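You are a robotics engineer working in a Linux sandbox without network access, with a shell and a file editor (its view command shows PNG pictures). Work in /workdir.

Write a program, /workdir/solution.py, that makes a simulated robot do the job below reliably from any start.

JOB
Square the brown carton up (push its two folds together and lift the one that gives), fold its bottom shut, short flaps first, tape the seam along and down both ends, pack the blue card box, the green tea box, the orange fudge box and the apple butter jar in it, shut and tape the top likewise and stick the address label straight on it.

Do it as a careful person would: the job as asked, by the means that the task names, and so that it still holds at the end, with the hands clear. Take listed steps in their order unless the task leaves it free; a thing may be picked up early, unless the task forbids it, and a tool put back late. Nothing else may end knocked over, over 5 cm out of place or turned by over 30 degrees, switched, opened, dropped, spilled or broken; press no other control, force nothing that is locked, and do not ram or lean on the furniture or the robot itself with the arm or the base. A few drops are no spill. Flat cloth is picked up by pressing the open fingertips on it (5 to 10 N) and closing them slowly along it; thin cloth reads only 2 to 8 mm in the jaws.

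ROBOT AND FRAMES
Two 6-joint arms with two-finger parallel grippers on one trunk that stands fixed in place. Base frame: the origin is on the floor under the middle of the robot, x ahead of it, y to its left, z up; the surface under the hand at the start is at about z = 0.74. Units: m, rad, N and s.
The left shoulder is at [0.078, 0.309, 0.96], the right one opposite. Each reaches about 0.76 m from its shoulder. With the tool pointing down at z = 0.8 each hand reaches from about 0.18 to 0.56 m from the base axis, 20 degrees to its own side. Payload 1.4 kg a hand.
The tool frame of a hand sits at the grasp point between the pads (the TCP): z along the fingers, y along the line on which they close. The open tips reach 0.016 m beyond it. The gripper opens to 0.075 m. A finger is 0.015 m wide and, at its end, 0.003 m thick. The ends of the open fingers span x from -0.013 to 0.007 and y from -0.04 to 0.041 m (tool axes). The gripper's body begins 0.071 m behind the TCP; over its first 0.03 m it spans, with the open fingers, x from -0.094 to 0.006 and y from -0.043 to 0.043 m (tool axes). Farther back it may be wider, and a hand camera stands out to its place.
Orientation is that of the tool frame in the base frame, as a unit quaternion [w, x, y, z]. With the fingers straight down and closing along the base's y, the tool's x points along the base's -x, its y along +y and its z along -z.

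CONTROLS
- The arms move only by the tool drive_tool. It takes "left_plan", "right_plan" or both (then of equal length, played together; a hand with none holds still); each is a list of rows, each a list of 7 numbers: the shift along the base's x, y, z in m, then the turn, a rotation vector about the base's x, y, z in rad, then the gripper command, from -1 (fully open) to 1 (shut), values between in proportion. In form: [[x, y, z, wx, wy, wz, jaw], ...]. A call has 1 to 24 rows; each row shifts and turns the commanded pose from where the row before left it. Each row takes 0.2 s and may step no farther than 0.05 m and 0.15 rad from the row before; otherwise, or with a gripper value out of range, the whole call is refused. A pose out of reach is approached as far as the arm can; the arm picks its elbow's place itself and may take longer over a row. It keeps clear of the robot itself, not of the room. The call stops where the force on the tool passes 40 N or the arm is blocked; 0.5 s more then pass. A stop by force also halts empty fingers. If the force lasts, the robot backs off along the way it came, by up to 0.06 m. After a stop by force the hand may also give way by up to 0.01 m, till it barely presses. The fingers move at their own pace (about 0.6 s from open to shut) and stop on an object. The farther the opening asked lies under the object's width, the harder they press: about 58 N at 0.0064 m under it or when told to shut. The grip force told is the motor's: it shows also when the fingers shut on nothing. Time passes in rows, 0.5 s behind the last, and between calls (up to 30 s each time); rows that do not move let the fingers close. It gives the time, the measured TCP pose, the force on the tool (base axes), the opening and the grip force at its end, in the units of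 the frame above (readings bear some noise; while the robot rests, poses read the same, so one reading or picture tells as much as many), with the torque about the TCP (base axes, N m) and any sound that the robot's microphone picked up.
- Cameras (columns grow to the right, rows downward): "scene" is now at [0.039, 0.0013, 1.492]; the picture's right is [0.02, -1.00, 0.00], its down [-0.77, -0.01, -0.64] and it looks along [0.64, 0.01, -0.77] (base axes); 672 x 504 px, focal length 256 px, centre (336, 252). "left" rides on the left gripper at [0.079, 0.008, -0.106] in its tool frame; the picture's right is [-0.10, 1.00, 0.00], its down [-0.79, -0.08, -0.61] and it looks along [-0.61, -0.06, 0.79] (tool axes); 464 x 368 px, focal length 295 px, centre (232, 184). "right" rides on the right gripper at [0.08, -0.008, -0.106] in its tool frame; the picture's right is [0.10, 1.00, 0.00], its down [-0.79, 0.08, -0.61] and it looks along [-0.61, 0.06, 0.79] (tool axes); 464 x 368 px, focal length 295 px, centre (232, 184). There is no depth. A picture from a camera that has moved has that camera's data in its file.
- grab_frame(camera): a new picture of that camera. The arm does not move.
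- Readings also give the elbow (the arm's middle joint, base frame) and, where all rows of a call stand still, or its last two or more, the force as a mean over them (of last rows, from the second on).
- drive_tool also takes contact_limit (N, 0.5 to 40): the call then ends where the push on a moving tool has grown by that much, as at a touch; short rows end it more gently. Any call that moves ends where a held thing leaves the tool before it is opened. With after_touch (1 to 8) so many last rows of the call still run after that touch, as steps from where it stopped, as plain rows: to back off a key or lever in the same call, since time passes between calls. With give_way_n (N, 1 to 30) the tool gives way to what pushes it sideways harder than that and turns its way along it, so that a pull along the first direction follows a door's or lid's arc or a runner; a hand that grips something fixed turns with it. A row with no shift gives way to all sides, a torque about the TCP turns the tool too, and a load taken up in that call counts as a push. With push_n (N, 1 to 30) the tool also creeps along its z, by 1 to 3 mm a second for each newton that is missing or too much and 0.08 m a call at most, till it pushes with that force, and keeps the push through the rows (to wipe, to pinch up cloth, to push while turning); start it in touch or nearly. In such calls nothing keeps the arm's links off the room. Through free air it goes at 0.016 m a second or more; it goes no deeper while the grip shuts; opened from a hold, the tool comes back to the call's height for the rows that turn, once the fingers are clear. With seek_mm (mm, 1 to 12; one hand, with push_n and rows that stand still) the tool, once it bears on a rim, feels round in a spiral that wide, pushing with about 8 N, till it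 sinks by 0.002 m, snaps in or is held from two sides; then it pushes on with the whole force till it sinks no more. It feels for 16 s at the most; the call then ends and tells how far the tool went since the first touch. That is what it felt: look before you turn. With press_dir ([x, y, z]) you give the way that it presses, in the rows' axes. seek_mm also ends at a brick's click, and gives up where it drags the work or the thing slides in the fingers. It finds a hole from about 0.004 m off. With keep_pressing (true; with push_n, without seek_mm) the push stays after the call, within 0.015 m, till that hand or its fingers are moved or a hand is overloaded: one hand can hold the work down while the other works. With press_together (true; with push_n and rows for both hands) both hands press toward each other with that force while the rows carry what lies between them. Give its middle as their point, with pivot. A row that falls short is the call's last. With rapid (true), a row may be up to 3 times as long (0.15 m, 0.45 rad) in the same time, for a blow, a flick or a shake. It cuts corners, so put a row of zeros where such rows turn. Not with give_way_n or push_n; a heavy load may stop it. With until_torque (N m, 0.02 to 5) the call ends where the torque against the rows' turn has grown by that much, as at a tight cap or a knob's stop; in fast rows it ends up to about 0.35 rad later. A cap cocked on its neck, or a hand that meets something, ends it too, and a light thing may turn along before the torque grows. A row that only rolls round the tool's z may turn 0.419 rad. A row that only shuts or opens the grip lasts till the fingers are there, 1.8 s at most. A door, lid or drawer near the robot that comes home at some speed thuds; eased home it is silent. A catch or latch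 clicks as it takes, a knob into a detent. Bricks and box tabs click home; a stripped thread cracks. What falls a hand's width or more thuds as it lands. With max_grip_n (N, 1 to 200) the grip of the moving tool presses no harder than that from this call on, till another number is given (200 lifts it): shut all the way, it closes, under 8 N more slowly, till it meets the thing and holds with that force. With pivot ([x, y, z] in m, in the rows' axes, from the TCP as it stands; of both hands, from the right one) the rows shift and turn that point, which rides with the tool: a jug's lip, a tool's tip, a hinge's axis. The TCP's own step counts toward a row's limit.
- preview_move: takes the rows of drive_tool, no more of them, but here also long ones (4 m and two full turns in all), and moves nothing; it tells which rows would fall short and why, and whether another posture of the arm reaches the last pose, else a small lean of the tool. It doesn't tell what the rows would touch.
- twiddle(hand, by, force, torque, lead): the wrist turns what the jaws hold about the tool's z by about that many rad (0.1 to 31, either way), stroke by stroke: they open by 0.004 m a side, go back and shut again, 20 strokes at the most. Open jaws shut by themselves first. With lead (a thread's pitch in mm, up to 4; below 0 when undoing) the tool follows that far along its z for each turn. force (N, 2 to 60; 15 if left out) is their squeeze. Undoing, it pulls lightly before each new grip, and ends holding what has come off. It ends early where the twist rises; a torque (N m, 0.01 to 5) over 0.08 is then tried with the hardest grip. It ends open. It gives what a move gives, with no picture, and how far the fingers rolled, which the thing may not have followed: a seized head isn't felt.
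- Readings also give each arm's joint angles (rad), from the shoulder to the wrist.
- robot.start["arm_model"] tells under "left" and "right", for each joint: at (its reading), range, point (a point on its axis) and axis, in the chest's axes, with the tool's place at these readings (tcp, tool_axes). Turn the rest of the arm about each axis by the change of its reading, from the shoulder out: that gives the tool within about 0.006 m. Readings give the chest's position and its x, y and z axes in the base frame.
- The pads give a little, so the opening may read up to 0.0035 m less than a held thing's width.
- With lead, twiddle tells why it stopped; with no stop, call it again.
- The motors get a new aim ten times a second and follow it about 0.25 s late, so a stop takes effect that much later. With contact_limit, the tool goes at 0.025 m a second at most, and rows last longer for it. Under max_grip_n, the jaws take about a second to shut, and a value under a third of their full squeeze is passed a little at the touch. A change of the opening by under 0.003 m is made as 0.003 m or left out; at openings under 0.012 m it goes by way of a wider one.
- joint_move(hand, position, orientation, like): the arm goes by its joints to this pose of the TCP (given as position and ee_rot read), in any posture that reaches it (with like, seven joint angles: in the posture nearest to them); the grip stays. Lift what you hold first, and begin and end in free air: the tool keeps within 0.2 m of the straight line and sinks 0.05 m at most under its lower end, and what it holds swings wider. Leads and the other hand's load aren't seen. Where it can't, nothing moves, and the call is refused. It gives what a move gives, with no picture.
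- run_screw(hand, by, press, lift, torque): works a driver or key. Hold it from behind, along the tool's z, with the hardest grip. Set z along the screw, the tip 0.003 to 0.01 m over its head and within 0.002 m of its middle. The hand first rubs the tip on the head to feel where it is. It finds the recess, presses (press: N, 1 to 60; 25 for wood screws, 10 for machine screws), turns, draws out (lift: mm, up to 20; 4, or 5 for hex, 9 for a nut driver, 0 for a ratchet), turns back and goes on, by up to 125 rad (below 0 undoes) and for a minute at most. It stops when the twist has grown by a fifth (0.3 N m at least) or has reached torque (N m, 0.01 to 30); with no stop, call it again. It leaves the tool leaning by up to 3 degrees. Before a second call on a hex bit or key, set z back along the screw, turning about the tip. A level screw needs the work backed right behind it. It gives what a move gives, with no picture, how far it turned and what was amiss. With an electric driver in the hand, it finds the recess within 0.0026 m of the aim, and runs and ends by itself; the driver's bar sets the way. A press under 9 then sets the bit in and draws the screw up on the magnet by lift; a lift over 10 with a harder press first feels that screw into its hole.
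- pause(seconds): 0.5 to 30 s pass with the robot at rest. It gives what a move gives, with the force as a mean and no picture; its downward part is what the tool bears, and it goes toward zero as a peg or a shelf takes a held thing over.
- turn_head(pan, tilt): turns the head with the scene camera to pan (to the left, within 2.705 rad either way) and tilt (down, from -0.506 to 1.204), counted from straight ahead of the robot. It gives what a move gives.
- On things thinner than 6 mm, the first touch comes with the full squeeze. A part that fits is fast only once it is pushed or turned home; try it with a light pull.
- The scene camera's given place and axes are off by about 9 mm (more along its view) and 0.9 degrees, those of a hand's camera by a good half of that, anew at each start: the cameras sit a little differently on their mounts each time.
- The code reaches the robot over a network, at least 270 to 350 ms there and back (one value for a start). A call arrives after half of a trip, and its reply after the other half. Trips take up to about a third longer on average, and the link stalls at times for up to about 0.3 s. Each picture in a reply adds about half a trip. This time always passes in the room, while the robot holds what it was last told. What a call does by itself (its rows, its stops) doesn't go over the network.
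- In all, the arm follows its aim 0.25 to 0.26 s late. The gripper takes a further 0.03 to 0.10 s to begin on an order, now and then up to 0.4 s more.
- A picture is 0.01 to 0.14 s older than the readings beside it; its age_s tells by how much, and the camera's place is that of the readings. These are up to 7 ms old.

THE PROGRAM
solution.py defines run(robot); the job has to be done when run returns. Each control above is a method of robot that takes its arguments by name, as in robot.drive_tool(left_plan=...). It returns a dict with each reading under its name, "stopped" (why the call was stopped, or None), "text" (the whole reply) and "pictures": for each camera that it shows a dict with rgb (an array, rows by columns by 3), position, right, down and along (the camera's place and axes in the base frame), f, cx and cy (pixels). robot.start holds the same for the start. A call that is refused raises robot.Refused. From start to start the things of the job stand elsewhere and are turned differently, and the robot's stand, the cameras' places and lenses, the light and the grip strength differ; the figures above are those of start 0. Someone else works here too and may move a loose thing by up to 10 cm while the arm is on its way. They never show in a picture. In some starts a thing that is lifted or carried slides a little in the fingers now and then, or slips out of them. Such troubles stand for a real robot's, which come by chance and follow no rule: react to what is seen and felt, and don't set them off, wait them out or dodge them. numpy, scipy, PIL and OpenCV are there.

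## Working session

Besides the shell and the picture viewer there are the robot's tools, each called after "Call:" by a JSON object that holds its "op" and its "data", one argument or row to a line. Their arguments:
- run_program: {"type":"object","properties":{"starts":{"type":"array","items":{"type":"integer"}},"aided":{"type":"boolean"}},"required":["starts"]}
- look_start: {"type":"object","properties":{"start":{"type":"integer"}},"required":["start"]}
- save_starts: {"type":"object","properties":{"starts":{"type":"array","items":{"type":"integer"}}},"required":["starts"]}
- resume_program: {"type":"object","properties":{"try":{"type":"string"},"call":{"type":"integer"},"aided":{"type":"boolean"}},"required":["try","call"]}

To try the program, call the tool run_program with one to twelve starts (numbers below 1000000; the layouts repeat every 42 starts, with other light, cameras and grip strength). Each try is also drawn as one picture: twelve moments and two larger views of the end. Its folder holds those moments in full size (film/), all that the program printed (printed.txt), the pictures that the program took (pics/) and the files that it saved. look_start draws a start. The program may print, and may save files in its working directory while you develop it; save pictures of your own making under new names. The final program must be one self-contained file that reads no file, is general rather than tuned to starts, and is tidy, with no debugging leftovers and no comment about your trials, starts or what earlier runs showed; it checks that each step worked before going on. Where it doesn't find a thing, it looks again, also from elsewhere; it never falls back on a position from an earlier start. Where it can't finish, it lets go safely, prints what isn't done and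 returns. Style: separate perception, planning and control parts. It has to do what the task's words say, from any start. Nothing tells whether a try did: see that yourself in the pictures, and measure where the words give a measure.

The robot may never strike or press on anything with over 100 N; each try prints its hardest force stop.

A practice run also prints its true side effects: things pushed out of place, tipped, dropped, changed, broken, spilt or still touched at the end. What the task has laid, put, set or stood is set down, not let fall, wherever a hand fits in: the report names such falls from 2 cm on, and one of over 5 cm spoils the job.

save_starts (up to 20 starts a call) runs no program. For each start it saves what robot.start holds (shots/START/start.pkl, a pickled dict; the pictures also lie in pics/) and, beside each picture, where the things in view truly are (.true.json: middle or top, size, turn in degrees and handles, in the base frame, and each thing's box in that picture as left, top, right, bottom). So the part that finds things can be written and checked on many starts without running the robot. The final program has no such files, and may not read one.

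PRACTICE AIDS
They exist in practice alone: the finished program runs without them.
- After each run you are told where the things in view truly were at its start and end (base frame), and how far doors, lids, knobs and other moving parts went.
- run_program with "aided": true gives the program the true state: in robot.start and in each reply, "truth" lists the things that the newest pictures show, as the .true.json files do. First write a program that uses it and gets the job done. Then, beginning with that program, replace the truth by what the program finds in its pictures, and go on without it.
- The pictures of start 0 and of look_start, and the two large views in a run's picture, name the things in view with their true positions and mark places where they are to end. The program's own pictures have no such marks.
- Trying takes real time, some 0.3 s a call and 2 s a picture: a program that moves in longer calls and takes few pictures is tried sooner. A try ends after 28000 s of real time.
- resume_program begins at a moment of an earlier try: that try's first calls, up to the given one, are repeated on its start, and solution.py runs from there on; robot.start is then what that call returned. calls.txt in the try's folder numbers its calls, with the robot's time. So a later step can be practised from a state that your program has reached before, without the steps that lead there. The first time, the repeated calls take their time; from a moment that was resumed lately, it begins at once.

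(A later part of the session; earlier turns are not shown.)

```bash
cd /workdir && python trc.py 095 50 153 215; python trc.py 095 49 111 180
```

```text
153 pic
154 pic
155 l 81,285,148 z53,-18,-82 g0 F-4,3,-1 r -338,-391,293 z7,-60,-79 g0 F1,0,0  
156 l -147,3,57 z31,-47,-82 g0 F-1,0,0 r -338,-391,293 z7,-60,-79 g0 F0,0,0  
157 l -147,3,57 z31,-47,-82 g0 F0,0,0 r -110,-307,61 z0,37,-92 g0 F-1,2,0  
158 pic
159 l -145,4,42 z31,-47,-82 g0 F0,-1,0 r -110,-307,61 z0,37,-92 g0 F-1,2,0  
160 l -146,3,16 z31,-47,-82 g0 F0,0,1 r -110,-307,61 z0,37,-92 g0 F-1,0,0  
161 l -144,4,6 z31,-47,-82 g0 F0,0,2 r -110,-307,61 z0,37,-92 g0 F-1,0,0  
162 l -150,7,0 z29,-46,-83 g0 F-2,4,14 r -110,-307,61 z0,37,-92 g0 F-2,1,0  
163 l -145,6,5 z31,-46,-82 g0 F0,-3,-1 r -109,-307,61 z0,36,-92 g0 F0,0,-1  
164 l -141,5,5 z31,-47,-82 g0 F0,2,0 r -109,-307,61 z0,36,-92 g0 F0,1,0  
165 l -137,5,6 z31,-47,-82 g0 F-1,3,0 r -109,-307,61 z0,36,-92 g0 F-1,0,0  
166 l -133,5,7 z31,-47,-82 g0 F0,0,1 r -109,-307,61 z0,37,-92 g0 F-1,1,0  
167 l -129,4,6 z31,-47,-82 g0 F0,0,0 r -109,-307,61 z0,37,-92 g0 F0,1,0  
168 l -127,4,7 z31,-47,-82 g0 F-1,2,0 r -109,-307,61 z0,37,-92 g0 F-1,1,0  
169 l -124,4,6 z30,-47,-82 g0 F-2,2,1 r -109,-307,61 z0,37,-92 g0 F-1,0,0  
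170 l -120,4,7 z31,-47,-82 g0 F0,2,1 r -109,-307,61 z0,37,-92 g0 F-1,0,0  
171 l -125,5,2 z29,-47,-82 g0 F-3,2,15 r -109,-307,61 z0,37,-92 g0 F-2,1,0  
172 l -125,4,2 z29,-47,-82 g0 F-2,0,14 r -103,-303,44 z0,37,-92 g0 F0,0,1  
173 l -125,4,2 z29,-47,-82 g0 F-1,0,13 r -104,-292,16 z0,37,-92 g0 F0,0,0  
174 l -125,4,2 z29,-47,-82 g0 F-2,0,13 r -106,-281,0 z0,37,-92 g0 F2,-2,0  
175 l -124,5,2 z29,-47,-82 g0 F-2,3,14 r -105,-268,0 z0,38,-92 g0 F1,-8,0  
176 l -125,2,4 z30,-48,-82 g0 F0,3,13 r -105,-269,0 z0,38,-92 g0 F0,-3,0  
177 l -125,2,4 z30,-48,-81 g0 F0,3,12 r -105,-269,0 z0,38,-92 g0 F-1,-6,0  
178 l -125,2,4 z30,-48,-81 g0 F0,0,12 r -105,-268,8 z0,38,-92 g0 F0,-5,-2  
179 l -126,3,3 z31,-48,-81 g0 F-2,6,12 r -105,-267,19 z0,38,-92 g0 F-1,-5,-1  
180 l -125,3,4 z31,-48,-81 g0 F-2,5,11 r -104,-264,31 z0,38,-92 g0 F3,-8,-2  
181 l -124,3,4 z31,-48,-81 g0 F-2,7,12 r -105,-263,39 z0,38,-92 g0 F0,-4,-1  
182 l -125,4,3 z31,-48,-81 g0 F0,0,12 r -104,-260,49 z0,38,-92 g0 F4,-7,-2  
183 l -123,5,3 z31,-47,-82 g0 F-2,3,10 r -103,-257,57 z0,37,-92 g0 F0,-4,0  
184 l -124,4,3 z31,-48,-81 g0 F0,0,12 r -103,-251,69 z0,37,-92 g0 F0,-4,-1  
185 l -123,4,4 z31,-48,-81 g0 F0,1,11 r -103,-245,78 z0,37,-92 g0 F1,-5,-1  
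186 l -123,4,4 z31,-48,-81 g0 F0,-3,11 r -103,-239,87 z0,37,-92 g0 F0,-3,-2  
187 l -123,5,3 z31,-47,-81 g0 F0,0,11 r -102,-232,96 z0,37,-92 g0 F0,-4,0  
188 l -123,5,3 z31,-47,-81 g0 F-1,1,10 r -100,-229,101 z1,36,-93 g0 F2,-7,-1  
189 l -122,5,3 z32,-47,-81 g0 F0,0,10 r -98,-228,103 z2,34,-93 g0 F-2,-4,-4  
190 l -122,5,4 z32,-47,-81 g0 F0,0,11 r -97,-226,107 z3,34,-93 g0 F0,-6,-4  
191 l -121,5,4 z32,-47,-81 g0 F0,1,10 r -97,-225,109 z2,34,-93 g0 F1,-6,-4  
192 l -123,5,4 z31,-47,-81 g0 F-1,5,11 r -98,-225,109 z2,34,-93 g0 F0,-7,-5  
193 l -123,4,7 z32,-48,-81 g0 F-4,11,13 r -96,-222,115 z3,33,-94 g0 F4,-10,-4  
194 l -123,4,7 z32,-48,-81 g0 F-2,8,13 r -96,-221,116 z3,33,-94 g0 F3,-11,-3  
195 l -123,4,7 z32,-48,-81 g0 F-1,6,13 r -96,-221,116 z3,33,-93 g0 F3,-10,-3  
196 l -123,4,7 z32,-48,-81 g0 F-2,8,12 r -96,-221,116 z3,33,-94 g0 F0,-10,-2  
197 l -122,4,8 z33,-47,-81 g0 F-3,11,14 r -94,-217,120 z4,32,-94 g0 F6,-16,-3  
198 l -122,5,8 z33,-47,-81 g0 F-2,9,13 r -93,-217,120 z4,32,-94 g0 F3,-13,-3  
199 l -122,6,8 z32,-47,-81 g0 F-1,10,14 r -94,-217,120 z4,32,-94 g0 F4,-12,-3  
200 l -122,6,8 z32,-47,-81 g0 F-1,8,13 r -94,-217,120 z4,32,-94 g0 F0,-10,-3  
201 l -121,6,10 z33,-47,-81 g0 F-2,5,14 r -90,-215,125 z5,30,-95 g0 F3,-15,-5  
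202 l -121,6,10 z33,-47,-81 g0 F-2,9,12 r -91,-215,124 z5,30,-95 g0 F1,-13,-2  
203 l -121,6,10 z33,-47,-81 g0 F-1,9,13 r -91,-215,124 z5,30,-95 g0 F2,-14,-3  
204 l -122,5,10 z33,-47,-81 g0 F-1,11,12 r -90,-215,126 z5,30,-95 g0 F2,-13,-2  
205 l -119,6,11 z33,-47,-81 g0 F-4,13,15 r -85,-212,129 z7,27,-95 g0 F1,-16,-2  
206 l -120,6,10 z33,-47,-81 g0 F0,8,13 r -87,-212,129 z7,27,-95 g0 F5,-16,-3  
207 l -121,5,11 z33,-47,-81 g0 F1,6,15 r -86,-211,130 z7,27,-95 g0 F1,-15,-2  
208 l -121,5,11 z33,-47,-81 g0 F0,6,14 r -86,-211,130 z7,27,-95 g0 F2,-15,-3  
209 l -120,11,8 z34,-45,-81 g0 F-1,3,0 r -125,-143,146 z-6,51,-85 g0 F0,0,0  
210 l -120,11,8 z34,-46,-81 g0 F0,2,0 r -126,-145,144 z-6,51,-85 g0 F0,0,0  
211 l -161,26,44 z34,-45,-81 g0 F0,-2,-1 r -126,-145,144 z-6,51,-85 g0 F0,0,0  
212 l -161,26,44 z34,-45,-81 g0 F1,-1,0 r -146,-154,196 z-6,51,-85 g0 F0,0,-3  
213 l 23,201,320 z57,-64,-50 g0 F-3,0,-2 r -146,-154,196 z-6,51,-85 g0 F0,0,0  
214 l -330,769,290 z4,58,-80 g0 F0,-1,-2 r -146,-154,196 z-6,51,-85 g0 F0,0,-1  
215 l -330,769,290 z4,58,-81 g0 F0,0,0 r -146,-154,196 z-6,51,-85 g0 F0,0,0  
111 pic
112 pic
113 l 49,243,137 z52,-21,-82 g0 F1,0,0 r -333,-428,300 z3,-62,-78 g0 F0,0,0  
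114 l -147,4,60 z30,-47,-82 g0 F2,-2,0 r -333,-428,300 z3,-62,-78 g0 F0,0,1  
115 l -146,5,60 z30,-47,-82 g0 F0,1,0 r -112,-306,59 z0,36,-92 g0 F0,0,0  
116 pic
117 l -145,3,46 z31,-47,-82 g0 F0,0,0 r -112,-307,59 z0,36,-92 g0 F-1,1,0  
118 l -146,3,14 z31,-47,-82 g0 F0,0,2 r -112,-307,59 z0,36,-92 g0 F-1,0,0  
119 l -145,5,6 z30,-47,-82 g0 F0,0,0 r -112,-307,59 z0,36,-92 g0 F-1,0,0  
120 l -150,6,2 z29,-46,-83 g0 F-2,1,15 r -112,-307,59 z0,36,-92 g0 F0,1,0  
121 l -145,4,6 z30,-47,-82 g0 F0,0,-1 r -112,-307,59 z0,36,-92 g0 F-1,0,0  
122 l -141,4,7 z31,-47,-82 g0 F1,-1,0 r -112,-307,59 z0,36,-92 g0 F-2,1,0  
123 l -137,6,7 z31,-47,-82 g0 F0,1,0 r -112,-307,59 z0,36,-92 g0 F0,0,0  
124 l -133,5,8 z31,-47,-82 g0 F-1,0,0 r -112,-307,59 z0,36,-92 g0 F-1,0,0  
125 l -129,5,9 z31,-47,-82 g0 F-2,4,0 r -111,-307,59 z0,36,-92 g0 F0,1,0  
126 l -127,6,8 z30,-47,-82 g0 F-2,3,0 r -111,-307,59 z0,36,-92 g0 F0,1,0  
127 l -123,5,8 z30,-47,-82 g0 F0,0,0 r -111,-307,59 z0,36,-92 g0 F-1,0,0  
128 l -119,6,8 z30,-47,-82 g0 F0,1,0 r -111,-307,59 z0,36,-92 g0 F0,0,0  
129 l -123,6,4 z29,-47,-83 g0 F-2,0,14 r -111,-307,59 z0,36,-92 g0 F0,1,0  
130 l -123,6,4 z29,-47,-83 g0 F-1,-1,13 r -103,-301,44 z0,36,-92 g0 F0,0,2  
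131 l -123,6,4 z29,-47,-83 g0 F-1,0,13 r -105,-293,16 z0,37,-92 g0 F1,-1,0  
132 l -123,6,4 z29,-47,-83 g0 F-1,0,14 r -102,-284,1 z0,37,-92 g0 F0,0,0  
133 l -122,7,4 z29,-46,-83 g0 F-1,-1,13 r -108,-260,0 z0,41,-90 g0 F0,-8,0  
134 l -124,4,6 z29,-48,-82 g0 F0,0,11 r -107,-260,0 z0,40,-91 g0 F0,-8,0  
135 l -123,4,6 z30,-48,-82 g0 F0,3,11 r -106,-261,1 z0,39,-92 g0 F0,-6,0  
136 l -124,5,6 z30,-48,-82 g0 F0,4,10 r -107,-260,6 z0,38,-92 g0 F0,-6,-2  
137 l -123,4,6 z30,-48,-81 g0 F1,1,10 r -104,-259,19 z0,38,-92 g0 F0,-5,-3  
138 l -123,4,6 z30,-48,-82 g0 F0,3,11 r -104,-256,32 z0,37,-92 g0 F0,-6,-2  
139 l -123,5,5 z30,-47,-82 g0 F0,1,10 r -101,-255,40 z1,37,-92 g0 F3,-7,-2  
140 l -122,5,5 z30,-47,-82 g0 F0,3,11 r -101,-252,48 z1,37,-92 g0 F0,-5,-2  
141 l -122,6,5 z30,-47,-82 g0 F1,-3,8 r -102,-248,58 z1,37,-92 g0 F0,-3,-1  
142 l -122,5,6 z31,-47,-82 g0 F0,1,11 r -100,-243,69 z1,37,-92 g0 F3,-5,-2  
143 l -121,6,5 z31,-47,-82 g0 F-1,1,10 r -100,-238,78 z1,36,-92 g0 F0,-3,0  
144 l -121,6,6 z31,-47,-82 g0 F-1,4,9 r -99,-236,81 z1,35,-93 g0 F1,-5,-6  
145 l -121,7,5 z31,-47,-82 g0 F-1,3,10 r -100,-234,84 z1,36,-93 g0 F3,-7,-4  
146 l -120,7,5 z31,-47,-82 g0 F-1,2,11 r -110,-207,103 z-2,42,-90 g0 F1,-1,0  
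147 l -121,7,4 z31,-47,-82 g0 F-2,2,12 r -107,-211,102 z0,42,-90 g0 F-2,2,0  
148 l -119,9,4 z31,-46,-82 g0 F0,-1,10 r -104,-218,97 z0,39,-91 g0 F0,1,1  
149 l -120,9,4 z31,-46,-82 g0 F0,-3,11 r -104,-216,101 z0,37,-92 g0 F3,-2,0  
150 l -120,9,4 z31,-46,-82 g0 F0,-1,10 r -101,-210,111 z1,36,-92 g0 F1,-1,0  
151 l -120,9,4 z31,-46,-82 g0 F0,-1,11 r -102,-202,118 z0,36,-93 g0 F0,-1,-1  
152 l -121,8,4 z31,-46,-82 g0 F0,0,12 r -104,-193,125 z0,36,-93 g0 F2,0,0  
153 l -122,8,4 z31,-46,-82 g0 F0,-1,12 r -102,-184,131 z0,36,-93 g0 F1,-2,-2  
154 l -122,8,4 z31,-46,-82 g0 F0,0,11 r -102,-172,136 z0,37,-92 g0 F0,0,0  
155 l -122,8,5 z31,-47,-82 g0 F0,0,10 r -103,-161,139 z0,37,-92 g0 F1,0,0  
156 l -123,7,4 z31,-46,-82 g0 F1,-2,10 r -103,-150,144 z0,37,-92 g0 F0,0,0  
157 l -122,8,4 z31,-46,-82 g0 F0,1,11 r -103,-139,147 z0,37,-92 g0 F1,-1,0  
158 l -122,7,5 z31,-47,-82 g0 F0,0,11 r -104,-127,149 z0,37,-92 g0 F2,-1,0  
159 l -122,7,4 z31,-46,-82 g0 F1,-1,10 r -103,-117,149 z0,37,-92 g0 F2,-1,0  
160 l -122,7,4 z31,-46,-82 g0 F0,-1,11 r -103,-105,150 z0,37,-92 g0 F-2,0,0  
161 l -122,8,4 z31,-46,-82 g0 F0,-2,11 r -101,-95,151 z0,37,-92 g0 F-1,-1,0  
162 l -122,8,4 z31,-46,-82 g0 F0,0,10 r -100,-83,150 z0,37,-92 g0 F0,0,0  
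163 l -122,8,4 z31,-46,-82 g0 F0,0,11 r -99,-72,150 z0,37,-92 g0 F0,-1,0  
164 l -122,8,4 z31,-46,-82 g0 F0,0,11 r -95,-66,146 z0,37,-92 g0 F-2,0,0  
165 l -122,7,4 z31,-47,-82 g0 F0,1,11 r -88,-59,145 z0,37,-92 g0 F-1,0,1  
166 l -122,6,5 z31,-47,-82 g0 F2,-3,10 r -84,-51,142 z0,37,-92 g0 F-2,-1,-1  
167 l -121,7,4 z31,-47,-82 g0 F-1,1,12 r -78,-45,140 z0,37,-92 g0 F-2,-1,0  
168 l -122,7,4 z31,-47,-82 g0 F0,0,11 r -72,-40,137 z0,37,-92 g0 F-4,0,-1  
169 l -122,8,4 z31,-46,-82 g0 F0,1,10 r -67,-32,133 z0,37,-92 g0 F0,0,0  
170 l -121,7,5 z31,-47,-82 g0 F0,0,11 r -62,-28,129 z0,37,-92 g0 F-2,-1,0  
171 l -122,7,4 z31,-47,-82 g0 F0,0,11 r -56,-22,125 z0,37,-92 g0 F-3,-1,0  
172 l -122,7,4 z31,-47,-82 g0 F0,0,11 r -51,-17,122 z0,37,-92 g0 F-3,0,0  
173 l -122,6,5 z31,-47,-82 g0 F1,-1,10 r -48,-9,115 z0,37,-92 g0 F-1,0,0  
174 l -122,7,4 z31,-47,-82 g0 F1,1,11 r -43,-2,110 z0,37,-92 g0 F-2,0,0  
175 l -122,8,4 z31,-46,-82 g0 F0,1,11 r -42,2,105 z0,37,-92 g0 F-4,-1,0  
176 l -122,7,4 z31,-46,-82 g0 F0,2,11 r -42,2,105 z0,37,-92 g0 F0,0,0  
177 l -122,7,5 z31,-46,-82 g0 F0,2,11 r -42,4,105 z0,37,-92 g0 F0,0,0  
178 l -122,7,5 z31,-46,-82 g0 F0,2,10 r -103,-171,176 z0,37,-92 g0 F-1,2,0  
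179 l -119,7,7 z32,-46,-82 g0 F0,0,1 r -103,-170,176 z0,37,-92 g0 F0,0,-1  
180 l -149,6,187 z30,-46,-83 g0 F0,0,-1 r -103,-170,176 z0,37,-92 g0 F0,0,0  
```

```bash
cd /workdir && cat > t_sq.py <<'E'
import dv,pickle,sys
from core import *
for run in sys.argv[1:]:
  for st,L in dv.logs(run):
    L=[e for e in L if 'state' in e]; F=None; rows=[]
    for n,name,r,note in pickle.load(open(f'runs/{run}_start{st}/calls.pkl','rb')):
        if not note.startswith('square'): continue
        if name=='grab_frame':
            if rows:
                R=np.array(rows); i=np.argmax(-R[:,8]*(R[:,0]>25)); j=np.argmax(R[:,0]>15)
                print(run,st,'carton %d,%d,%d'%(S['scene'].carton.x*1e3,S['scene'].carton.y*1e3,S['scene'].carton.yaw),'tip %d,%d,%d z%d,%d,%d'%tuple(R[j,1:7]),'max ang %d'%R[:,0].max(),'n',len(R),'Fmax %d at %d'%(R[i,8],R[i,0]),'lift %d'%(R[:,3].max()-R[:,3].min()))
                rows=[]
            e=[e for e in L if e['n']==n][0]; S=loads(e['state']); F=S['scene'].carton.frame
            for a,x in zip(ARMS,S['errors']): a.errors=x
            continue
        if F is None or name!='drive_tool': continue
        P={a:Frame(*a.chain(dv.joints(r,a))[:2]) for a in ARMS}
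        tl=F.local(P[LEFT].place(TIP))*1e3; tr=F.local(P[RIGHT].place(TIP))*1e3; zl=F.axes.T@P[LEFT].axes[:,2]*100
        if tl[2]<14 and tl[0]>-135 and r['left_force'][2]>7 and tr[1]>-275 and tr[2]>3:
            rows.append([np.degrees(np.arctan2(tr[2]+8,-110-tr[1])),*tl,*zl,*(F.axes.T@r['right_force'])])
E
OMP_NUM_THREADS=1 python t_sq.py 095 093; sed -n 1,140p src/30_things.py
```

```text
095 42 carton 483,-218,-7 tip -121,20,0 z49,-44,-75 max ang 133 n 39 Fmax -6 at 25 lift 2
095 44 carton 460,-141,-7 tip -117,-17,1 z50,-43,-74 max ang 132 n 39 Fmax -4 at 53 lift 1
095 46 carton 455,-148,5 tip -122,-20,5 z43,-45,-77 max ang 131 n 39 Fmax -6 at 32 lift 1
095 47 carton 467,-151,0 tip -122,4,2 z44,-45,-77 max ang 132 n 42 Fmax -8 at 36 lift 2
095 49 carton 423,-167,-1 tip -123,4,6 z30,-48,-82 max ang 135 n 42 Fmax -7 at 36 lift 2
095 49 carton 439,-160,-2 tip -124,24,4 z36,-31,-87 max ang 133 n 43 Fmax -7 at 45 lift 2
095 49 carton 451,-154,-2 tip -74,94,5 z0,2,-99 max ang 6 n 6 Fmax 1 at 6 lift 1
095 49 carton 426,-171,-1 tip -124,2,5 z30,-48,-82 max ang 53 n 32 Fmax -17 at 53 lift 8
095 49 carton 446,-149,-1 tip -75,92,6 z0,3,-99 max ang 6 n 4 Fmax 1 at 6 lift 0
095 49 carton 425,-166,-2 tip -121,27,4 z38,-32,-86 max ang 132 n 54 Fmax -17 at 48 lift 10
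095 50 carton 424,-192,0 tip -124,3,4 z31,-48,-81 max ang 53 n 31 Fmax -16 at 53 lift 8
095 50 carton 441,-164,5 tip -70,94,4 z0,1,-99 max ang 6 n 6 Fmax 1 at 6 lift 0
095 50 carton 427,-187,-1 tip -124,4,3 z30,-47,-82 max ang 52 n 31 Fmax -20 at 52 lift 9
095 50 carton 448,-159,-2 tip -74,90,4 z0,3,-99 max ang 6 n 1 Fmax 2 at 6 lift 0
095 50 carton 426,-187,0 tip -122,4,3 z30,-47,-82 max ang 54 n 31 Fmax -18 at 54 lift 10
095 50 carton 427,-171,-4 tip -75,89,4 z-1,4,-99 max ang 6 n 4 Fmax 2 at 6 lift 1
095 51 carton 443,-172,0 tip -121,6,4 z44,-45,-77 max ang 132 n 39 Fmax -9 at 25 lift 1
095 52 carton 464,-269,0 tip -124,21,0 z43,-58,-68 max ang 134 n 39 Fmax -7 at 67 lift 2
095 53 carton 429,-170,1 tip -122,5,4 z37,-46,-80 max ang 54 n 31 Fmax -16 at 54 lift 8
095 53 carton 432,-148,-3 tip -72,93,5 z0,1,-99 max ang 6 n 6 Fmax 0 at 6 lift 1
095 53 carton 434,-166,0 tip -122,6,4 z37,-46,-80 max ang 134 n 42 Fmax -6 at 32 lift 2
095 53 carton 448,-163,0 tip -124,4,4 z43,-45,-77 max ang 132 n 39 Fmax -4 at 44 lift 1
095 54 carton 460,-157,3 tip -122,4,2 z44,-45,-77 max ang 131 n 39 Fmax -6 at 41 lift 2
095 56 carton 444,-207,-5 tip -124,24,3 z43,-45,-77 max ang 132 n 39 Fmax -6 at 56 lift 2
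095 57 carton 462,-174,0 tip -122,4,0 z44,-44,-77 max ang 131 n 39 Fmax -7 at 48 lift 2
093 43 carton 365,-118,0 tip -69,94,6 z-4,3,-99 max ang 7 n 2 Fmax 1 at 7 lift 0
093 43 carton 422,-152,-4 tip -118,19,5 z27,-62,-72 max ang 134 n 4 Fmax -6 at 134 lift 1
093 44 carton 461,-140,-7 tip -117,-15,2 z33,-62,-70 max ang 86 n 4 Fmax -25 at 86 lift 4
093 46 carton 474,-139,13 tip -80,119,6 z0,0,-99 max ang 7 n 2 Fmax 0 at 7 lift 0
093 46 carton 444,-132,0 tip -117,18,7 z28,-62,-72 max ang 133 n 4 Fmax -3 at 133 lift 1
093 47 carton 435,-111,-16 tip -77,83,3 z-2,2,-99 max ang 6 n 3 Fmax 0 at 6 lift 0
093 47 carton 445,-128,-5 tip -117,-15,4 z34,-62,-70 max ang 137 n 4 Fmax 0 at 113 lift 0
093 47 carton 486,-62,9 tip -72,89,4 z0,2,-99 max ang 10 n 8 Fmax 1 at 10 lift 0
093 47 carton 447,-125,-6 tip -117,-14,3 z33,-62,-70 max ang 73 n 2 Fmax -24 at 73 lift 5
093 49 carton 321,-111,18 tip -11,33,10 z0,-33,-94 max ang 7 n 3 Fmax 0 at 7 lift 1
093 49 carton 421,-132,0 tip -120,17,6 z28,-62,-72 max ang 135 n 4 Fmax -4 at 135 lift 1
093 50 carton 373,-199,-5 tip -34,122,4 z0,0,-99 max ang 8 n 1 Fmax -1 at 8 lift 0
093 51 carton 381,-145,-14 tip -72,92,6 z0,1,-99 max ang 7 n 5 Fmax 0 at 7 lift 0
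093 51 carton 420,-155,-4 tip -115,14,10 z29,-63,-71 max ang 136 n 4 Fmax -1 at 136 lift 0
093 51 carton 437,-162,-3 tip -115,15,10 z29,-63,-71 max ang 137 n 4 Fmax -1 at 137 lift 0
093 51 carton 454,-169,-5 tip -73,92,6 z24,0,-96 max ang 7 n 3 Fmax 0 at 6 lift 0
093 51 carton 430,-153,-6 tip -116,19,5 z34,-62,-70 max ang 136 n 5 Fmax -5 at 136 lift 0
093 53 carton 363,-118,0 tip -71,95,7 z0,2,-99 max ang 6 n 4 Fmax 0 at 6 lift 1
093 53 carton 421,-151,-4 tip -117,21,5 z28,-62,-72 max ang 134 n 4 Fmax 0 at 113 lift 0
093 56 carton 339,-159,20 tip -10,94,6 z0,-31,-94 max ang 7 n 8 Fmax 0 at 6 lift 2
093 56 carton 413,-154,-5 tip -119,18,4 z27,-63,-72 max ang 128 n 4 Fmax -6 at 128 lift 0
093 57 carton 417,-168,-2 tip -120,18,0 z27,-62,-72 max ang 134 n 4 Fmax -4 at 134 lift 0
# ======================================================================================
# Things
# ======================================================================================

def disc(radius, *heights):
    angles = np.arange(0, 360, 22.5)
    return np.vstack([vectors(radius * cosd(angles), radius * sind(angles), z) for z in heights])


@dataclass(frozen=True)
class Thing:
    """Something that stands on the table: boxes give its bulk, hulls its outline in a picture."""
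    x: float
    y: float
    yaw: float

    @property
    def frame(self):
        return Frame.level(self.x, self.y, self.yaw)

    def boxes(self):
        raise NotImplementedError

    def hulls(self):
        return [box.corners() for box in self.boxes()]

    def holes(self):
        return []

    def points(self, spacing=0.04):
        return np.vstack([box.points(spacing) for box in self.boxes()])

    def apart(self, other):
        return np.hypot(self.x - other.x, self.y - other.y)

    def is_near(self, other, distance, angle):
        return self.apart(other) < distance and abs(self.yaw - other.yaw) < angle

    def toward(self, other, shares):
        """Frames on the way to the place of another."""
        return Frame.level(self.x + (other.x - self.x) * shares, self.y + (other.y - self.y) * shares,
                           self.yaw + (other.yaw - self.yaw) * shares)


@dataclass(frozen=True)
class Table(Thing):
    """Its frame lies in the middle of the near edge."""
    DEPTH, WIDTH = 0.65, 1.2

    def boxes(self):
        return [self.frame.box((0, -self.WIDTH / 2, -0.03), (self.DEPTH, self.WIDTH / 2, 0))]

    def hulls(self):
        return [self.boxes()[0].corners()[1::2]]

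    def inset(self, points):
        """How far points lie within the edges."""
        x, y, _ = np.moveaxis(self.frame.local(points), -1, 0)
        return np.min([x, self.DEPTH - x, self.WIDTH / 2 - np.abs(y)], 0)


@dataclass(frozen=True)
class Leaflet(Thing):
    """A board that leans away from the robot; its frame lies on its foot."""
    WIDTH, HEIGHT, LEAN = 0.42, 0.297, 28

    def boxes(self):
        return [self.frame.child(NIL, Ry(self.LEAN)).box((-0.004, -self.WIDTH / 2, 0),
                                                         (0.05, self.WIDTH / 2, self.HEIGHT))]

    def hulls(self):
        return [self.frame.child(NIL, Ry(self.LEAN)).box((0, -self.WIDTH / 2, 0),
                                                         (0, self.WIDTH / 2, self.HEIGHT)).corners()]


LABEL = V(0.114, 0.076, 0)


@dataclass(frozen=True)
class Feeder(Thing):
    """The label lies on top and juts out toward the frame's -x."""
    name = 'label feeder'
    HEIGHT, LABEL_AT = 0.075, -0.026

    def boxes(self):
        return [self.frame.box((-0.056, -0.057, 0), (0.056, 0.057, self.HEIGHT)), self.label()]

    def label(self):
        return Box(self.frame.at(self.LABEL_AT, 0, self.HEIGHT), self.frame.axes, LABEL / 2)

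    def hulls(self):
        return [self.boxes()[0].corners()]

    def holes(self):
        return [self.label().corners()]


@dataclass(frozen=True)
class Label(Thing):
    """The label on the shut carton, with its long side along the frame's y."""

    def boxes(self):
        return [Box(self.frame.at(0, 0, Carton.WALL + Carton.CARD), self.frame.axes, LABEL[[1, 0, 2]] / 2)]


@dataclass(frozen=True)
class Good(Thing):
    name: str
    size: tuple
    tint: tuple                         # log of red over green and of green over blue
    tolerance: tuple                    # spread in hue and least share of the tint's strength
    round: bool = False
    z: float = TABLE_Z

    @property
    def frame(self):
        return Frame.level(self.x, self.y, self.yaw, self.z)

    def boxes(self):
        long, wide, high = self.size
        return [self.frame.box((-long / 2, -wide / 2, 0), (long / 2, wide / 2, high))]

    def turns(self, step):
        """Angles by which it is worth turning."""
        return V(0) if self.round else np.arange(-90, 91, step)

    def hulls(self):
        """Of the jar, only the lid."""
        long, _, high = self.size
        return [self.frame.place(disc(long / 2, high - 0.011, high))] if self.round else super().hulls()


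GOODS = [Good(0, 0, 0, 'blue card box', (0.09, 0.058, 0.02), (-0.33, -0.55), (0.5, 0.3)),
         Good(0, 0, 0, 'green tea box', (0.1, 0.052, 0.038), (-0.42, 0.46), (0.5, 0.22)),
         Good(0, 0, 0, 'orange fudge box', (0.075, 0.048, 0.03), (0.62, 0.8), (0.4, 0.5)),
         Good(0, 0, 0, 'apple butter jar', (0.048, 0.048, 0.048), (0.17, 0.63), (0.27, 0.4), round=True)]


@dataclass(frozen=True)
class Gun(Thing):
```

```bash
cd /workdir && cat t_places.py why.py t_map.py && python - <<'E'
import pickle,core as c
from core import *
import sys
sys.modules['__main__'].__dict__.update(vars(c))
E
sed -n 140,263p src/30_things.py
```

```text
from core import *
import pickle,time,sys
LAY=pickle.load(open('layouts.pkl','rb'))
def scene(n):
    tb,lf,fd,gun,ct,*G=LAY[n]; ct=Carton(*ct); tb=Table(*tb)
    lf=Leaflet(*lf) if lf else Leaflet(tb.x+.42,tb.y-.02,0)
    gun=Gun(*gun) if gun else Gun(max(tb.x+.36,ct.x+.14),ct.y-.43,0)
    return Scene(tb,lf,None,Feeder(*fd),gun,ct,{g.name:replace(g,x=x,y=y,yaw=w) for g,(x,y,w) in zip(GOODS,G)})
import core,collections
_cheapest=core.cheapest
def cheapest(options,planner,compare=10):
    C=collections.Counter()
    def p(o):
        try: return planner(o)
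        except Setback as e: C[str(e)[:60]]+=1; raise
    try: return _cheapest(options,p,compare)
    except Setback:
        if len(options)>2: raise Setback(str(dict(C)))
        raise
core.cheapest=cheapest
f=lambda t:'%2.0f %3.0f %3.0f'%(t.x*100,t.y*100,t.yaw)
if __name__=='__main__':
  for n in map(int,sys.argv[1:]) if sys.argv[1:] else range(42):
    S=scene(n); t=time.time(); out='%2d '%n
    try:
        P=choose_places(S); out+=' | '.join(f(c) for c in(P.flat,P.upturned,P.lying,P.upright))+(' stay' if P.flat is S.carton else '     ')
        g,pl=plan_gun_parking(S,P); out+=' gun '+('home      ' if g is S.gun else f(g)); S.gun=g; out+=' clear '
        for g in sorted(S.goods.values(),key=lambda g:-g.y):
            if in_the_way(g,P.needed): S.goods[g.name],pl=plan_clearing(g,S,P.needed); out+=g.name[0]+pl.paths[0].arm.name[0].upper()
        S.carton=P.upright; out+=' pack '
        for name in STOWAGE:
            g=S.goods[name]
            try: plan_packing(g,S.carton,S.room(g,S.carton)); out+=name[0]
            except Setback:
                try: plan_passing(g,S)
                except Setback:
                    for o in list(S.goods.values()):
                        if o is not g and in_the_way(o,STAGE): S.goods[o.name],_=plan_clearing(o,S,STAGE); out+='(%s)'%o.name[0]
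                    plan_passing(g,S)
                out+=name[0].upper()
            del S.goods[name]
    except Setback as e:
        import traceback; out+=' !! %s %s'%(e,[fr.name for fr in traceback.extract_tb(e.__traceback__)][1:3])
    print(out,'%.0fs'%(time.time()-t),flush=True)
import core
from core import *
_choose=core.choose
def explain(costs,*phases):
    arm=phases[0][1].arm
    M=np.array([p.aims()[1].min(-1) for _,p in phases]); m=M.min(0)
    ok=np.flatnonzero(m>.02)
    if not len(ok):
        i=m.argmax(); k=M[:,i].argmin(); q,mm=phases[k][1][i].aims(); j=mm.argmin()
        print(arm.name,'no reach: best variant',i,'phase',k,'key',j,'margin %.2f'%m[i],q[j].round(2)); return _choose(costs,*phases)
    C=np.array([r.clearance(arm,p[ok].joints()[0],p.gaps.max(),p.held).min(-1) for r,p in phases]); c=C.min(0)
    tot=np.ravel(costs)[ok]+4*np.maximum(1-m[ok]/.25,0)**2+np.where(c>0,tightness(c),100-c*100)
    n=tot.argmin(); i=ok[n]; k=C[:,n].argmin(); r,p=phases[k]; p=p[i]; q=p.joints()[0]; j=r.clearance(arm,q,p.gaps.max(),p.held).argmin()
    ce,ra=arm.balls(q[j],p.gaps.max(),p.held); best=(9,)
    for name,B,skip in(('fix',[PLATFORM,TRUNK],0),('box',r.boxes,0),('touch',r.touched,1)):
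        for b,box in enumerate(B):
            d=box.distance(ce)-ra
            if skip: d[:FINGER_BALLS]=9; d[len(HAND):-14]=9
            best=min(best,(round(d.min(),3),name,b,int(d.argmin())))
    for rad,tree in r.balls:
        d=tree.query(ce)[0]-ra-rad-.008; best=min(best,(round(d.min(),3),'arm',0,int(d.argmin())))
    b=best[3]; ball=HAND[b,:3] if b<len(HAND) else 'held' if b<len(ra)-14 else 'link%d'%(b-len(ra)+14)
    print(arm.name,'variant',LAST[:,i,0],'of',len(ok),'own %.1f margin %.2f (ph %d)'%(np.ravel(costs)[i],m[i],M[:,i].argmin()),'phase',k,'key',j,float(best[0]),best[1:3],ball)
    return _choose(costs,*phases)
_choices=core.choices
def ch(*v):
    global LAST; LAST=_choices(*v); return LAST
def on(): core.choose=explain; core.choices=ch
def off(): core.choose=_choose; core.choices=_choices
if __name__=='__main__':
    import sys,t_map; on()
    for a in sys.argv[1:]:
        n,c=a.split(':'); print('--',a)
        try: print('cost %.1f'%t_map.F[n](Carton(*eval(c))).cost)
        except Setback as e: print(e)
from core import *
import sys,time
np.set_printoptions(precision=3,suppress=True,linewidth=200)
room=Room([],Table(.15,-.2,0).boxes())
def closing(c): return plan_steadying(c,c,room)+(p:=plan_short_flaps(c,room,plan_steadying(c,c,room).paths[2][-1:]))+plan_long_flaps(c,room,p.paths[2])
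S=lambda c,shut:replace(c,standing=True,shear=90,tail_shut=shut)
SH=dict(near=90,far=90,left=90,right=90)
def either(f): return cheapest([(0,a) for a in ARMS],f)[1]
F={'steady1':lambda c:plan_steadying(S(c,False),S(c,False),room),'steady2':lambda c:plan_steadying(S(c,True),S(c,True),room),'sq':lambda c:plan_squaring(c,room),
 'raise1':lambda c:plan_raising(replace(c,shear=90),Carton(.435,-.11,34),room),
 'raise1to':lambda c:plan_raising(Carton(.443,-.15,2,shear=90),c,room),
 'raise3':lambda c:plan_raising(replace(c,shear=90,tail_shut=True),Carton(.435,-.15,28),room),
 'close1':lambda c:closing(S(c,False)),'close2':lambda c:closing(S(c,True)),
 'tape1':lambda c:plan_taping(S(c,False),GUN_GRASP,room),'tape2':lambda c:plan_taping(S(c,True),GUN_GRASP,room),
 'pack':lambda c:sum((plan_packing(replace(g,x=c.x-.08,y=c.y+.24,yaw=120),S(c,True),room) for g in GOODS),Plan()),'label':lambda c:plan_labelling(Feeder(.6,.14,0),replace(S(c,True),**SH),room),
 'gun':lambda c:plan_gun_lift(Gun(c.x+.1,c.y-.4,c.yaw),room),
 'tumble':lambda c:plan_tumble(replace(S(c,False),**SH),Carton(.43,-.11,10),room),
 'tumbleto':lambda c:plan_tumble(replace(S(Carton(.40,-.13,30),False),**SH),c,room)}
def show(name,yaws,xs=np.arange(.33,.52,.03),ys=np.arange(-.04,-.26,-.03)):
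    t=time.time(); print(name,'yaws',yaws,'y',ys)
    for x in xs:
        row=[]
        for yaw in yaws:
            for y in ys:
                try: row.append('%3.0f'%F[name](Carton(x,y,yaw)).cost)
                except Setback as e: e=str(e); row.append(' '+('l' if 'left' in e else 'r' if 'right' in e else 't')+('#' if 'room' in e else '.'))
            row.append(' |')
        print('%.2f'%x,''.join(row))
    print('%.2f s each'%((time.time()-t)/len(xs)/len(ys)/len(yaws)))
if __name__=='__main__':
    for a in sys.argv[1:]:
        n,y=a.split(':'); show(n,eval(y+','))
class Gun(Thing):
    """The tape gun on its side; its frame lies under the roller, with x from handle to roller."""
    name = 'tape gun'
    ROLL = V(-0.117, 0.056, 0)
    HANDLE = 0.022                      # its width in the jaws
    MIDDLE = 0.029                      # height of the tape's and the handle's middle
    WEIGHT, CENTRE = 4.5, V(-0.155, 0.05, MIDDLE)

    def handle(self):
        return self.frame.box((-0.294, 0.02, 0.013), (-0.175, 0.045, 0.045))

    def boxes(self):
        return [self.handle(), self.frame.box((-0.12, -0.013, 0), (0.013, 0.035, 0.056)),
                *[self.frame.child(self.ROLL, Rz(yaw)).box((-0.056, -0.03, 0), (0.056, 0.03, 0.058))
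                  for yaw in (0, 60, 120)]]

    def hulls(self):
        """Only the red parts: handle and hub."""
        return [self.handle().corners(), self.frame.place(self.ROLL + disc(0.038, 0.056))]


@dataclass(frozen=True)
class HeldGun:
    """The gun in a hand, and how it has slid and tipped from the grasp that was meant."""
    hand: Frame
    meant: Frame
    slid: float = 0.0
    tipped: float = 0.0

    @property
    def grasp(self):
        """The tool's frame in the gun's."""
        return Frame(self.meant.origin - V(self.slid, 0, 0), Ry(-self.tipped) @ self.meant.axes)

    def hulls(self):
        """Handle, roll, plate, and the tape from the roll to the roller."""
        roller, roll = disc(0.013, 0.005, 0.053), Gun.ROLL + disc(0.056, 0.005, 0.053)
        plate = np.vstack([disc(0.013, 0), Gun.ROLL + disc(0.03, 0)])
        parts = Gun(0, 0, 0).handle().corners() - TABLE_Z * UP, roll, plate, np.vstack([roller, roll[3::16]])
        return [self.hand.place(self.grasp.local(part)) for part in parts]

    def holes(self):
        return []


@dataclass(frozen=True)
class Carton(Thing):
    """The carton, lying on a long wall or standing on one end, with its frame on the table.

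    The lead end faces the robot or is up. Flap angles count inward from straight on; those of the
    lead end are, as it stands, the near, right, far and left flap's.
    """
    standing: bool = False
    shear: float = 2.0                  # angle between the walls: 0 flat, 90 square
    near: float = 0.0
    right: float = 0.0
    far: float = 0.0
    left: float = 0.0
    tail_shut: bool = False

    name = 'carton'
    LONG, WIDE, WALL, FLAP, CARD = 0.2234, 0.1634, 0.101, 0.08, 0.0035

    @property
    def rim(self):
        """Frame in the middle of the upper flaps' hinges, as the carton stands."""
        return self.frame.child(V(0, 0, self.WALL + (0.002 if self.tail_shut else self.FLAP + 0.001)))

    def panels(self):
        """The four corners of each wall, then of each lead flap, then of each open tail flap."""
        slant = self.WIDE * V(sind(self.shear), -cosd(self.shear), 0)
        first = V(0, self.LONG / 2, 0) - (slant / 2 if self.standing else 0)
        ring = first + np.array([NIL, V(0, -self.LONG, 0), V(0, -self.LONG, 0) + slant, slant])
        start, end = ring, np.roll(ring, -1, 0)
        inward = np.cross(UP, end - start) / length(end - start)[:, None]
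        angles = V(self.near, self.right, self.far, self.left)[:, None]
        sunk = V(0, 0.004, 0, 0.004)[:, None] * UP
        reach = self.FLAP * (cosd(angles) * UP + sind(angles) * inward)

        def strip(low, high):
            return np.stack([start + low, end + low, end + high, start + high], 1)
        quads = [strip(-self.WALL * UP, NIL), strip(-sunk, reach - sunk)]
        if not self.tail_shut:
            quads.append(strip(-self.WALL * UP, sunk - (self.WALL + self.FLAP) * UP))
        if self.standing:
            return self.rim.place(np.concatenate(quads))
        return self.frame.child(V(-self.WALL / 2, 0, self.CARD), Ry(-90)).place(np.concatenate(quads))

    def mouth(self):
        """The outer corners of the lead flaps."""
        return self.panels()[4:8, 2:].reshape(-1, 3)

    def hulls(self):
        panels = self.panels()
        return [*panels, panels[:4, 0] if self.tail_shut else panels[8:, 2]]

    def boxes(self):
        boxes = []
        for a, b, _, d in self.panels():
            u, v = (b - a) / length(b - a), (d - a) / length(d - a)
            boxes.append(Box((b + d) / 2, np.c_[u, v, np.cross(u, v)],
                             V(length(b - a), length(d - a), self.CARD) / 2))
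        return boxes


@dataclass
class Scene:
    """What is known to be where."""
    table: Table
    leaflet: Leaflet
    brown_print: np.ndarray             # points of the leaflet that could be taken for the carton
    feeder: Feeder = None
    gun: Gun = None
    carton: Carton = None
    goods: dict = field(default_factory=dict)

    def things(self, *without):
        things = [self.leaflet, self.feeder, self.gun, self.carton, *self.goods.values()]
        return [thing for thing in things if thing and not any(thing is out for out in without)]

    def room(self, *without):
        return Room([box for thing in self.things(*without) for box in thing.boxes()], self.table.boxes())
```

```bash
cd /workdir && cat > t_tmp.py <<'E'
from t_places import *
for n in range(42):
    S=scene(n); t,l=S.table,S.leaflet
    print(n,'table %d %d %d'%(t.x*1e3,t.y*1e3,t.yaw),'leaf %d %d %d'%(l.x*1e3,l.y*1e3,l.yaw),'gap %d'%(t.frame.local(l.frame.origin)[0]*1e3),'carton',f(S.carton),end=' | ' if n%2==0 else '\n')
E
OMP_NUM_THREADS=1 python t_tmp.py; cat pl0.txt pl1.txt pl2.txt | head -50
```

```text
0 table 311 -248 0 leaf 746 -289 -3 gap 434 carton 49 -22  -7 | 1 table 193 -217 1 leaf 604 -223 0 gap 410 carton 37 -12   0
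2 table 251 -194 0 leaf 638 -196 -4 gap 386 carton 47 -14  -7 | 3 table 227 -251 0 leaf 679 -262 0 gap 452 carton 48 -19  11
4 table 262 -206 -1 leaf 685 -271 0 gap 423 carton 47 -14  12 | 5 table 291 -152 0 leaf 763 -195 0 gap 472 carton 44 -12 -17
6 table 191 -300 0 leaf 601 -252 -10 gap 410 carton 42 -27  -8 | 7 table 233 -205 1 leaf 642 -186 3 gap 408 carton 33 -11  19
8 table 219 -265 0 leaf 614 -236 6 gap 395 carton 38 -20  -6 | 9 table 199 -176 0 leaf 619 -196 0 gap 420 carton 39 -15 -14
10 table 270 -351 0 leaf 726 -371 0 gap 456 carton 47 -27   0 | 11 table 180 -186 1 leaf 627 -220 0 gap 445 carton 37 -12   0
12 table 252 -311 0 leaf 668 -327 -11 gap 415 carton 48 -31 -30 | 13 table 255 -355 0 leaf 635 -351 -2 gap 380 carton 41 -29  -6
14 table 223 -273 0 leaf 623 -313 -7 gap 400 carton 35 -16  20 | 15 table 271 -231 0 leaf 730 -254 -1 gap 458 carton 42 -17  -3
16 table 265 -195 0 leaf 721 -213 0 gap 456 carton 51 -14 -29 | 17 table 174 -213 1 leaf 532 -230 -5 gap 357 carton 31  -5  12
18 table 320 -290 0 leaf 754 -356 -3 gap 435 carton 52 -29   5 | 19 table 217 -189 0 leaf 677 -220 0 gap 459 carton 45 -17   3
20 table 280 -197 0 leaf 761 -191 0 gap 481 carton 46 -17 -17 | 21 table 183 -203 0 leaf 624 -188 -1 gap 439 carton 40 -13 -17
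22 table 169 -157 0 leaf 624 -172 0 gap 454 carton 32  -4  -1 | 23 table 216 -316 0 leaf 677 -320 0 gap 460 carton 37 -27  -1
24 table 214 -256 0 leaf 655 -266 0 gap 441 carton 42 -17   0 | 25 table 176 -159 -1 leaf 594 -88 0 gap 416 carton 35  -7   2
26 table 322 -293 0 leaf 789 -293 -1 gap 467 carton 44 -25  11 | 27 table 179 -219 1 leaf 586 -260 -2 gap 405 carton 38 -14 -25
28 table 228 -195 0 leaf 670 -238 2 gap 442 carton 40  -7   6 | 29 table 168 -208 2 leaf 571 -260 -7 gap 400 carton 29 -11   6
30 table 212 -166 0 leaf 644 -171 0 gap 431 carton 37  -7   0 | 31 table 167 -138 -1 leaf 565 -89 7 gap 395 carton 38  -8 -19
32 table 277 -255 0 leaf 732 -300 -2 gap 455 carton 40 -18  24 | 33 table 221 -268 0 leaf 641 -288 0 gap 419 carton 35 -17   3
34 table 233 -248 0 leaf 695 -240 6 gap 462 carton 40 -12  16 | 35 table 190 -170 3 leaf 618 -169 1 gap 427 carton 37  -7   0
36 table 145 -216 1 leaf 552 -196 2 gap 406 carton 32 -19  18 | 37 table 214 -240 0 leaf 649 -322 -4 gap 435 carton 35 -21  20
38 table 287 -191 0 leaf 758 -207 -1 gap 470 carton 50 -15 -13 | 39 table 233 -200 0 leaf 702 -217 0 gap 469 carton 42 -12   0
40 table 222 -251 0 leaf 611 -241 2 gap 388 carton 37 -18   3 | 41 table 221 -297 0 leaf 669 -344 1 gap 448 carton 41 -25  14
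 0 49 -22  -7 | 45 -13  34 | 48 -13  10 | 45 -17  28 stay gun 60 -64  20 clear bL pack BGOA 65s
 2 47 -14  -7 | 45 -13  34 | 47 -13  10 | 45 -17  28 stay gun 58 -58  20 clear  pack BGOA 26s
 4 47 -17   0 | 45 -13  34 | 47 -13  10 | 45 -17  28      gun 58 -58  20 clear aL pack bGOA 27s
 6  !! {'there is no room to move the thing': 1478, 'the right hand has no room for the move': 27, 'the left hand has no room for the move': 36, "the place is too near the table's edge": 28} ['choose_places', 'cheapest'] 75s
 8 44 -19   0 | 44 -13  34 | 47 -13  10 | 45 -17  28      gun 58 -64  20 clear bLaLgL pack bGOA 31s
10 47 -27   0 | 45 -13  34 | 45 -13  10 | 45 -17  28 stay !! {'the right hand has no reach for the move': 96, 'there is no place for the tape gun': 642, "the place is too near the table's edge": 187} ['plan_gun_parking', 'cheapest'] 30s
12 46 -17   5 | 45 -13  34 | 47 -13  10 | 45 -17  28      gun 50 -66  30 clear gLaLbL pack BGOA 30s
14 43 -19   0 | 45 -13  34 | 45 -15  10 | 45 -17  28      gun 58 -61  20 clear  pack bGOA 35s
16 46 -15   5 | 45 -13  34 | 47 -13  10 | 45 -17  28      gun 63 -61  20 clear  pack bGOA 26s
18 49 -19   0 | 45 -13  34 | 48 -15  10 | 45 -17  28      !! {'the right hand has no reach for the move': 85, 'there is no place for the tape gun': 501, "the place is too near the table's edge": 339} ['plan_gun_parking', 'cheapest'] 56s
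20 47 -17   0 | 45 -13  34 | 47 -13  10 | 45 -17  28      gun 60 -61  20 clear bLaR pack BGOA 27s
22 45 -17   0 | 45 -13  34 | 47 -13  10 | 45 -17  28      gun 60 -53  30 clear  pack BGOA 27s
24 46 -17  -5 | 45 -13  34 | 47 -13  10 | 45 -17  28      gun 58 -64  20 clear aL pack bGOA 29s
26 49 -19   0 | 45 -13  34 | 48 -13  10 | 45 -17  28      gun 60 -64  20 clear gLaR pack BGOA 58s
28 46 -17   0 | 45 -13  34 | 47 -13  10 | 45 -17  28      gun 60 -53  30 clear aL pack bGOA 27s
 1 44 -17   0 | 44 -13  34 | 47 -13  10 | 45 -17  28      gun 55 -58  20 clear aL pack BGOA 28s
 3 48 -19  11 | 45 -13  34 | 47 -13  10 | 45 -17  28 stay gun 55 -66  20 clear bL pack BgOA 33s
 5 48 -15   5 | 45 -13  34 | 47 -13  10 | 45 -17  28      gun 63 -56  30 clear  pack BGOA 33s
 7 46 -17   0 | 45 -13  34 | 47 -13  10 | 45 -17  28      gun 58 -58  20 clear aL pack BGOA 26s
 9 45 -17   0 | 45 -13  34 | 47 -13  10 | 45 -17  28      gun 53 -61  20 clear aR pack BGOA 27s
11 46 -17   0 | 45 -13  34 | 47 -13  10 | 45 -17  28      gun 55 -61  20 clear aL pack bGOA 27s
13 41 -29  -6 | 45 -13  34 | 47 -13  10 | 44 -15  40 stay !! {'the right hand has no reach for the move': 93, 'there is no place for the tape gun': 678, "the place is too near the table's edge": 154} ['plan_gun_parking', 'cheapest'] 37s
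15 47 -17   0 | 45 -13  34 | 47 -13  10 | 45 -17  28      gun 60 -61  20 clear bLaL pack bGOA 27s
17  !! {"the place is too near the table's edge": 6, 'there is no room to move the thing': 1540, 'the left hand has no room for the move': 9, 'the right hand has no room for the move': 14} ['choose_places', 'cheapest'] 89s
19 45 -17   3 | 45 -13  34 | 47 -13  10 | 45 -17  28 stay gun 58 -58  30 clear aL pack BGOA 27s
21 45 -17   0 | 45 -13  34 | 47 -13  10 | 45 -17  28      gun 50 -64  20 clear aL pack BGOa 31s
23 48 -19   0 | 45 -13  34 | 47 -15   0 | 45 -17  28      gun 55 -66  20 clear gLoLbL pack (g)BGOA 33s
25 43 -17   0 | 44 -13  34 | 47 -13  10 | 44 -13  34      gun 58 -53  30 clear  pack bGOA 30s
27 42 -17  -5 | 44 -13  34 | 47 -13  10 | 44 -13  34      gun 53 -56  30 clear oL pack B(o)(a)GOA 32s
29 43  -9 -10 | 44 -11  34 | 47 -13  10 | 42 -15  28      gun 50 -51  30 clear bLaL pack BGOA 35s
31 40 -25 -10 | 44 -13  34 | 47 -13  10 | 44 -17  28      gun 53 -61  30 clear  pack bGOA 39s
30 46 -17   0 | 45 -13  34 | 47 -13  10 | 45 -17  28      gun 60 -53  30 clear  pack bGOA 22s
32 48 -15   5 | 45 -13  34 | 47 -13  10 | 45 -17  28      gun 65 -53  30 clear aRbL pack BGOA 22s
33 46 -17   0 | 45 -13  34 | 47 -13  10 | 45 -17  28      gun 58 -61  20 clear aLoL pack bGOA 22s
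34 46 -17  -5 | 45 -13  34 | 47 -13  10 | 45 -17  28      gun 55 -58  20 clear aL pack bGOA 24s
35 45 -17   0 | 45 -13  34 | 47 -13  10 | 45 -17  28      gun 60 -53  30 clear aL pack BGOA 22s
36  !! {'there is no room to move the thing': 1506, 'the right hand has no room for the move': 9, 'the left hand has no room for the move': 54} ['choose_places', 'cheapest'] 50s
37 47 -13  -5 | 45 -13  34 | 47 -13  10 | 45 -17  28      gun 58 -64  20 clear bLaL pack bGOa 22s
38 46 -17  -5 | 45 -13  34 | 47 -13  10 | 45 -17  28      gun 60 -58  20 clear  pack bGOA 23s
39 46 -17   0 | 45 -13  34 | 47 -13  10 | 45 -17  28      gun 60 -56  30 clear aR pack BGOa 23s
40 44 -19  -5 | 44 -13  34 | 45 -15   0 | 45 -17  28      gun 58 -64  20 clear aLbL pack bGOa 29s
41 46 -23 -10 | 45 -13  34 | 45 -13  20 | 45 -17  28      gun 58 -66  20 clear oLbL pack bgOA 38s
```

```bash
cd /workdir && ls runs/095_start50 runs/095_start50/film | head -40
```

```text
runs/095_start50:
calls.pkl
calls.txt
checks.pkl
film
film.png
log.pkl
log.txt
pics
printed.txt
solution.py

runs/095_start50/film:
00_0s.png
01_54s.png
02_112s.png
03_195s.png
04_312s.png
05_370s.png
06_461s.png
07_564s.png
08_693s.png
09_788s.png
10_838s.png
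11_938s.png
```

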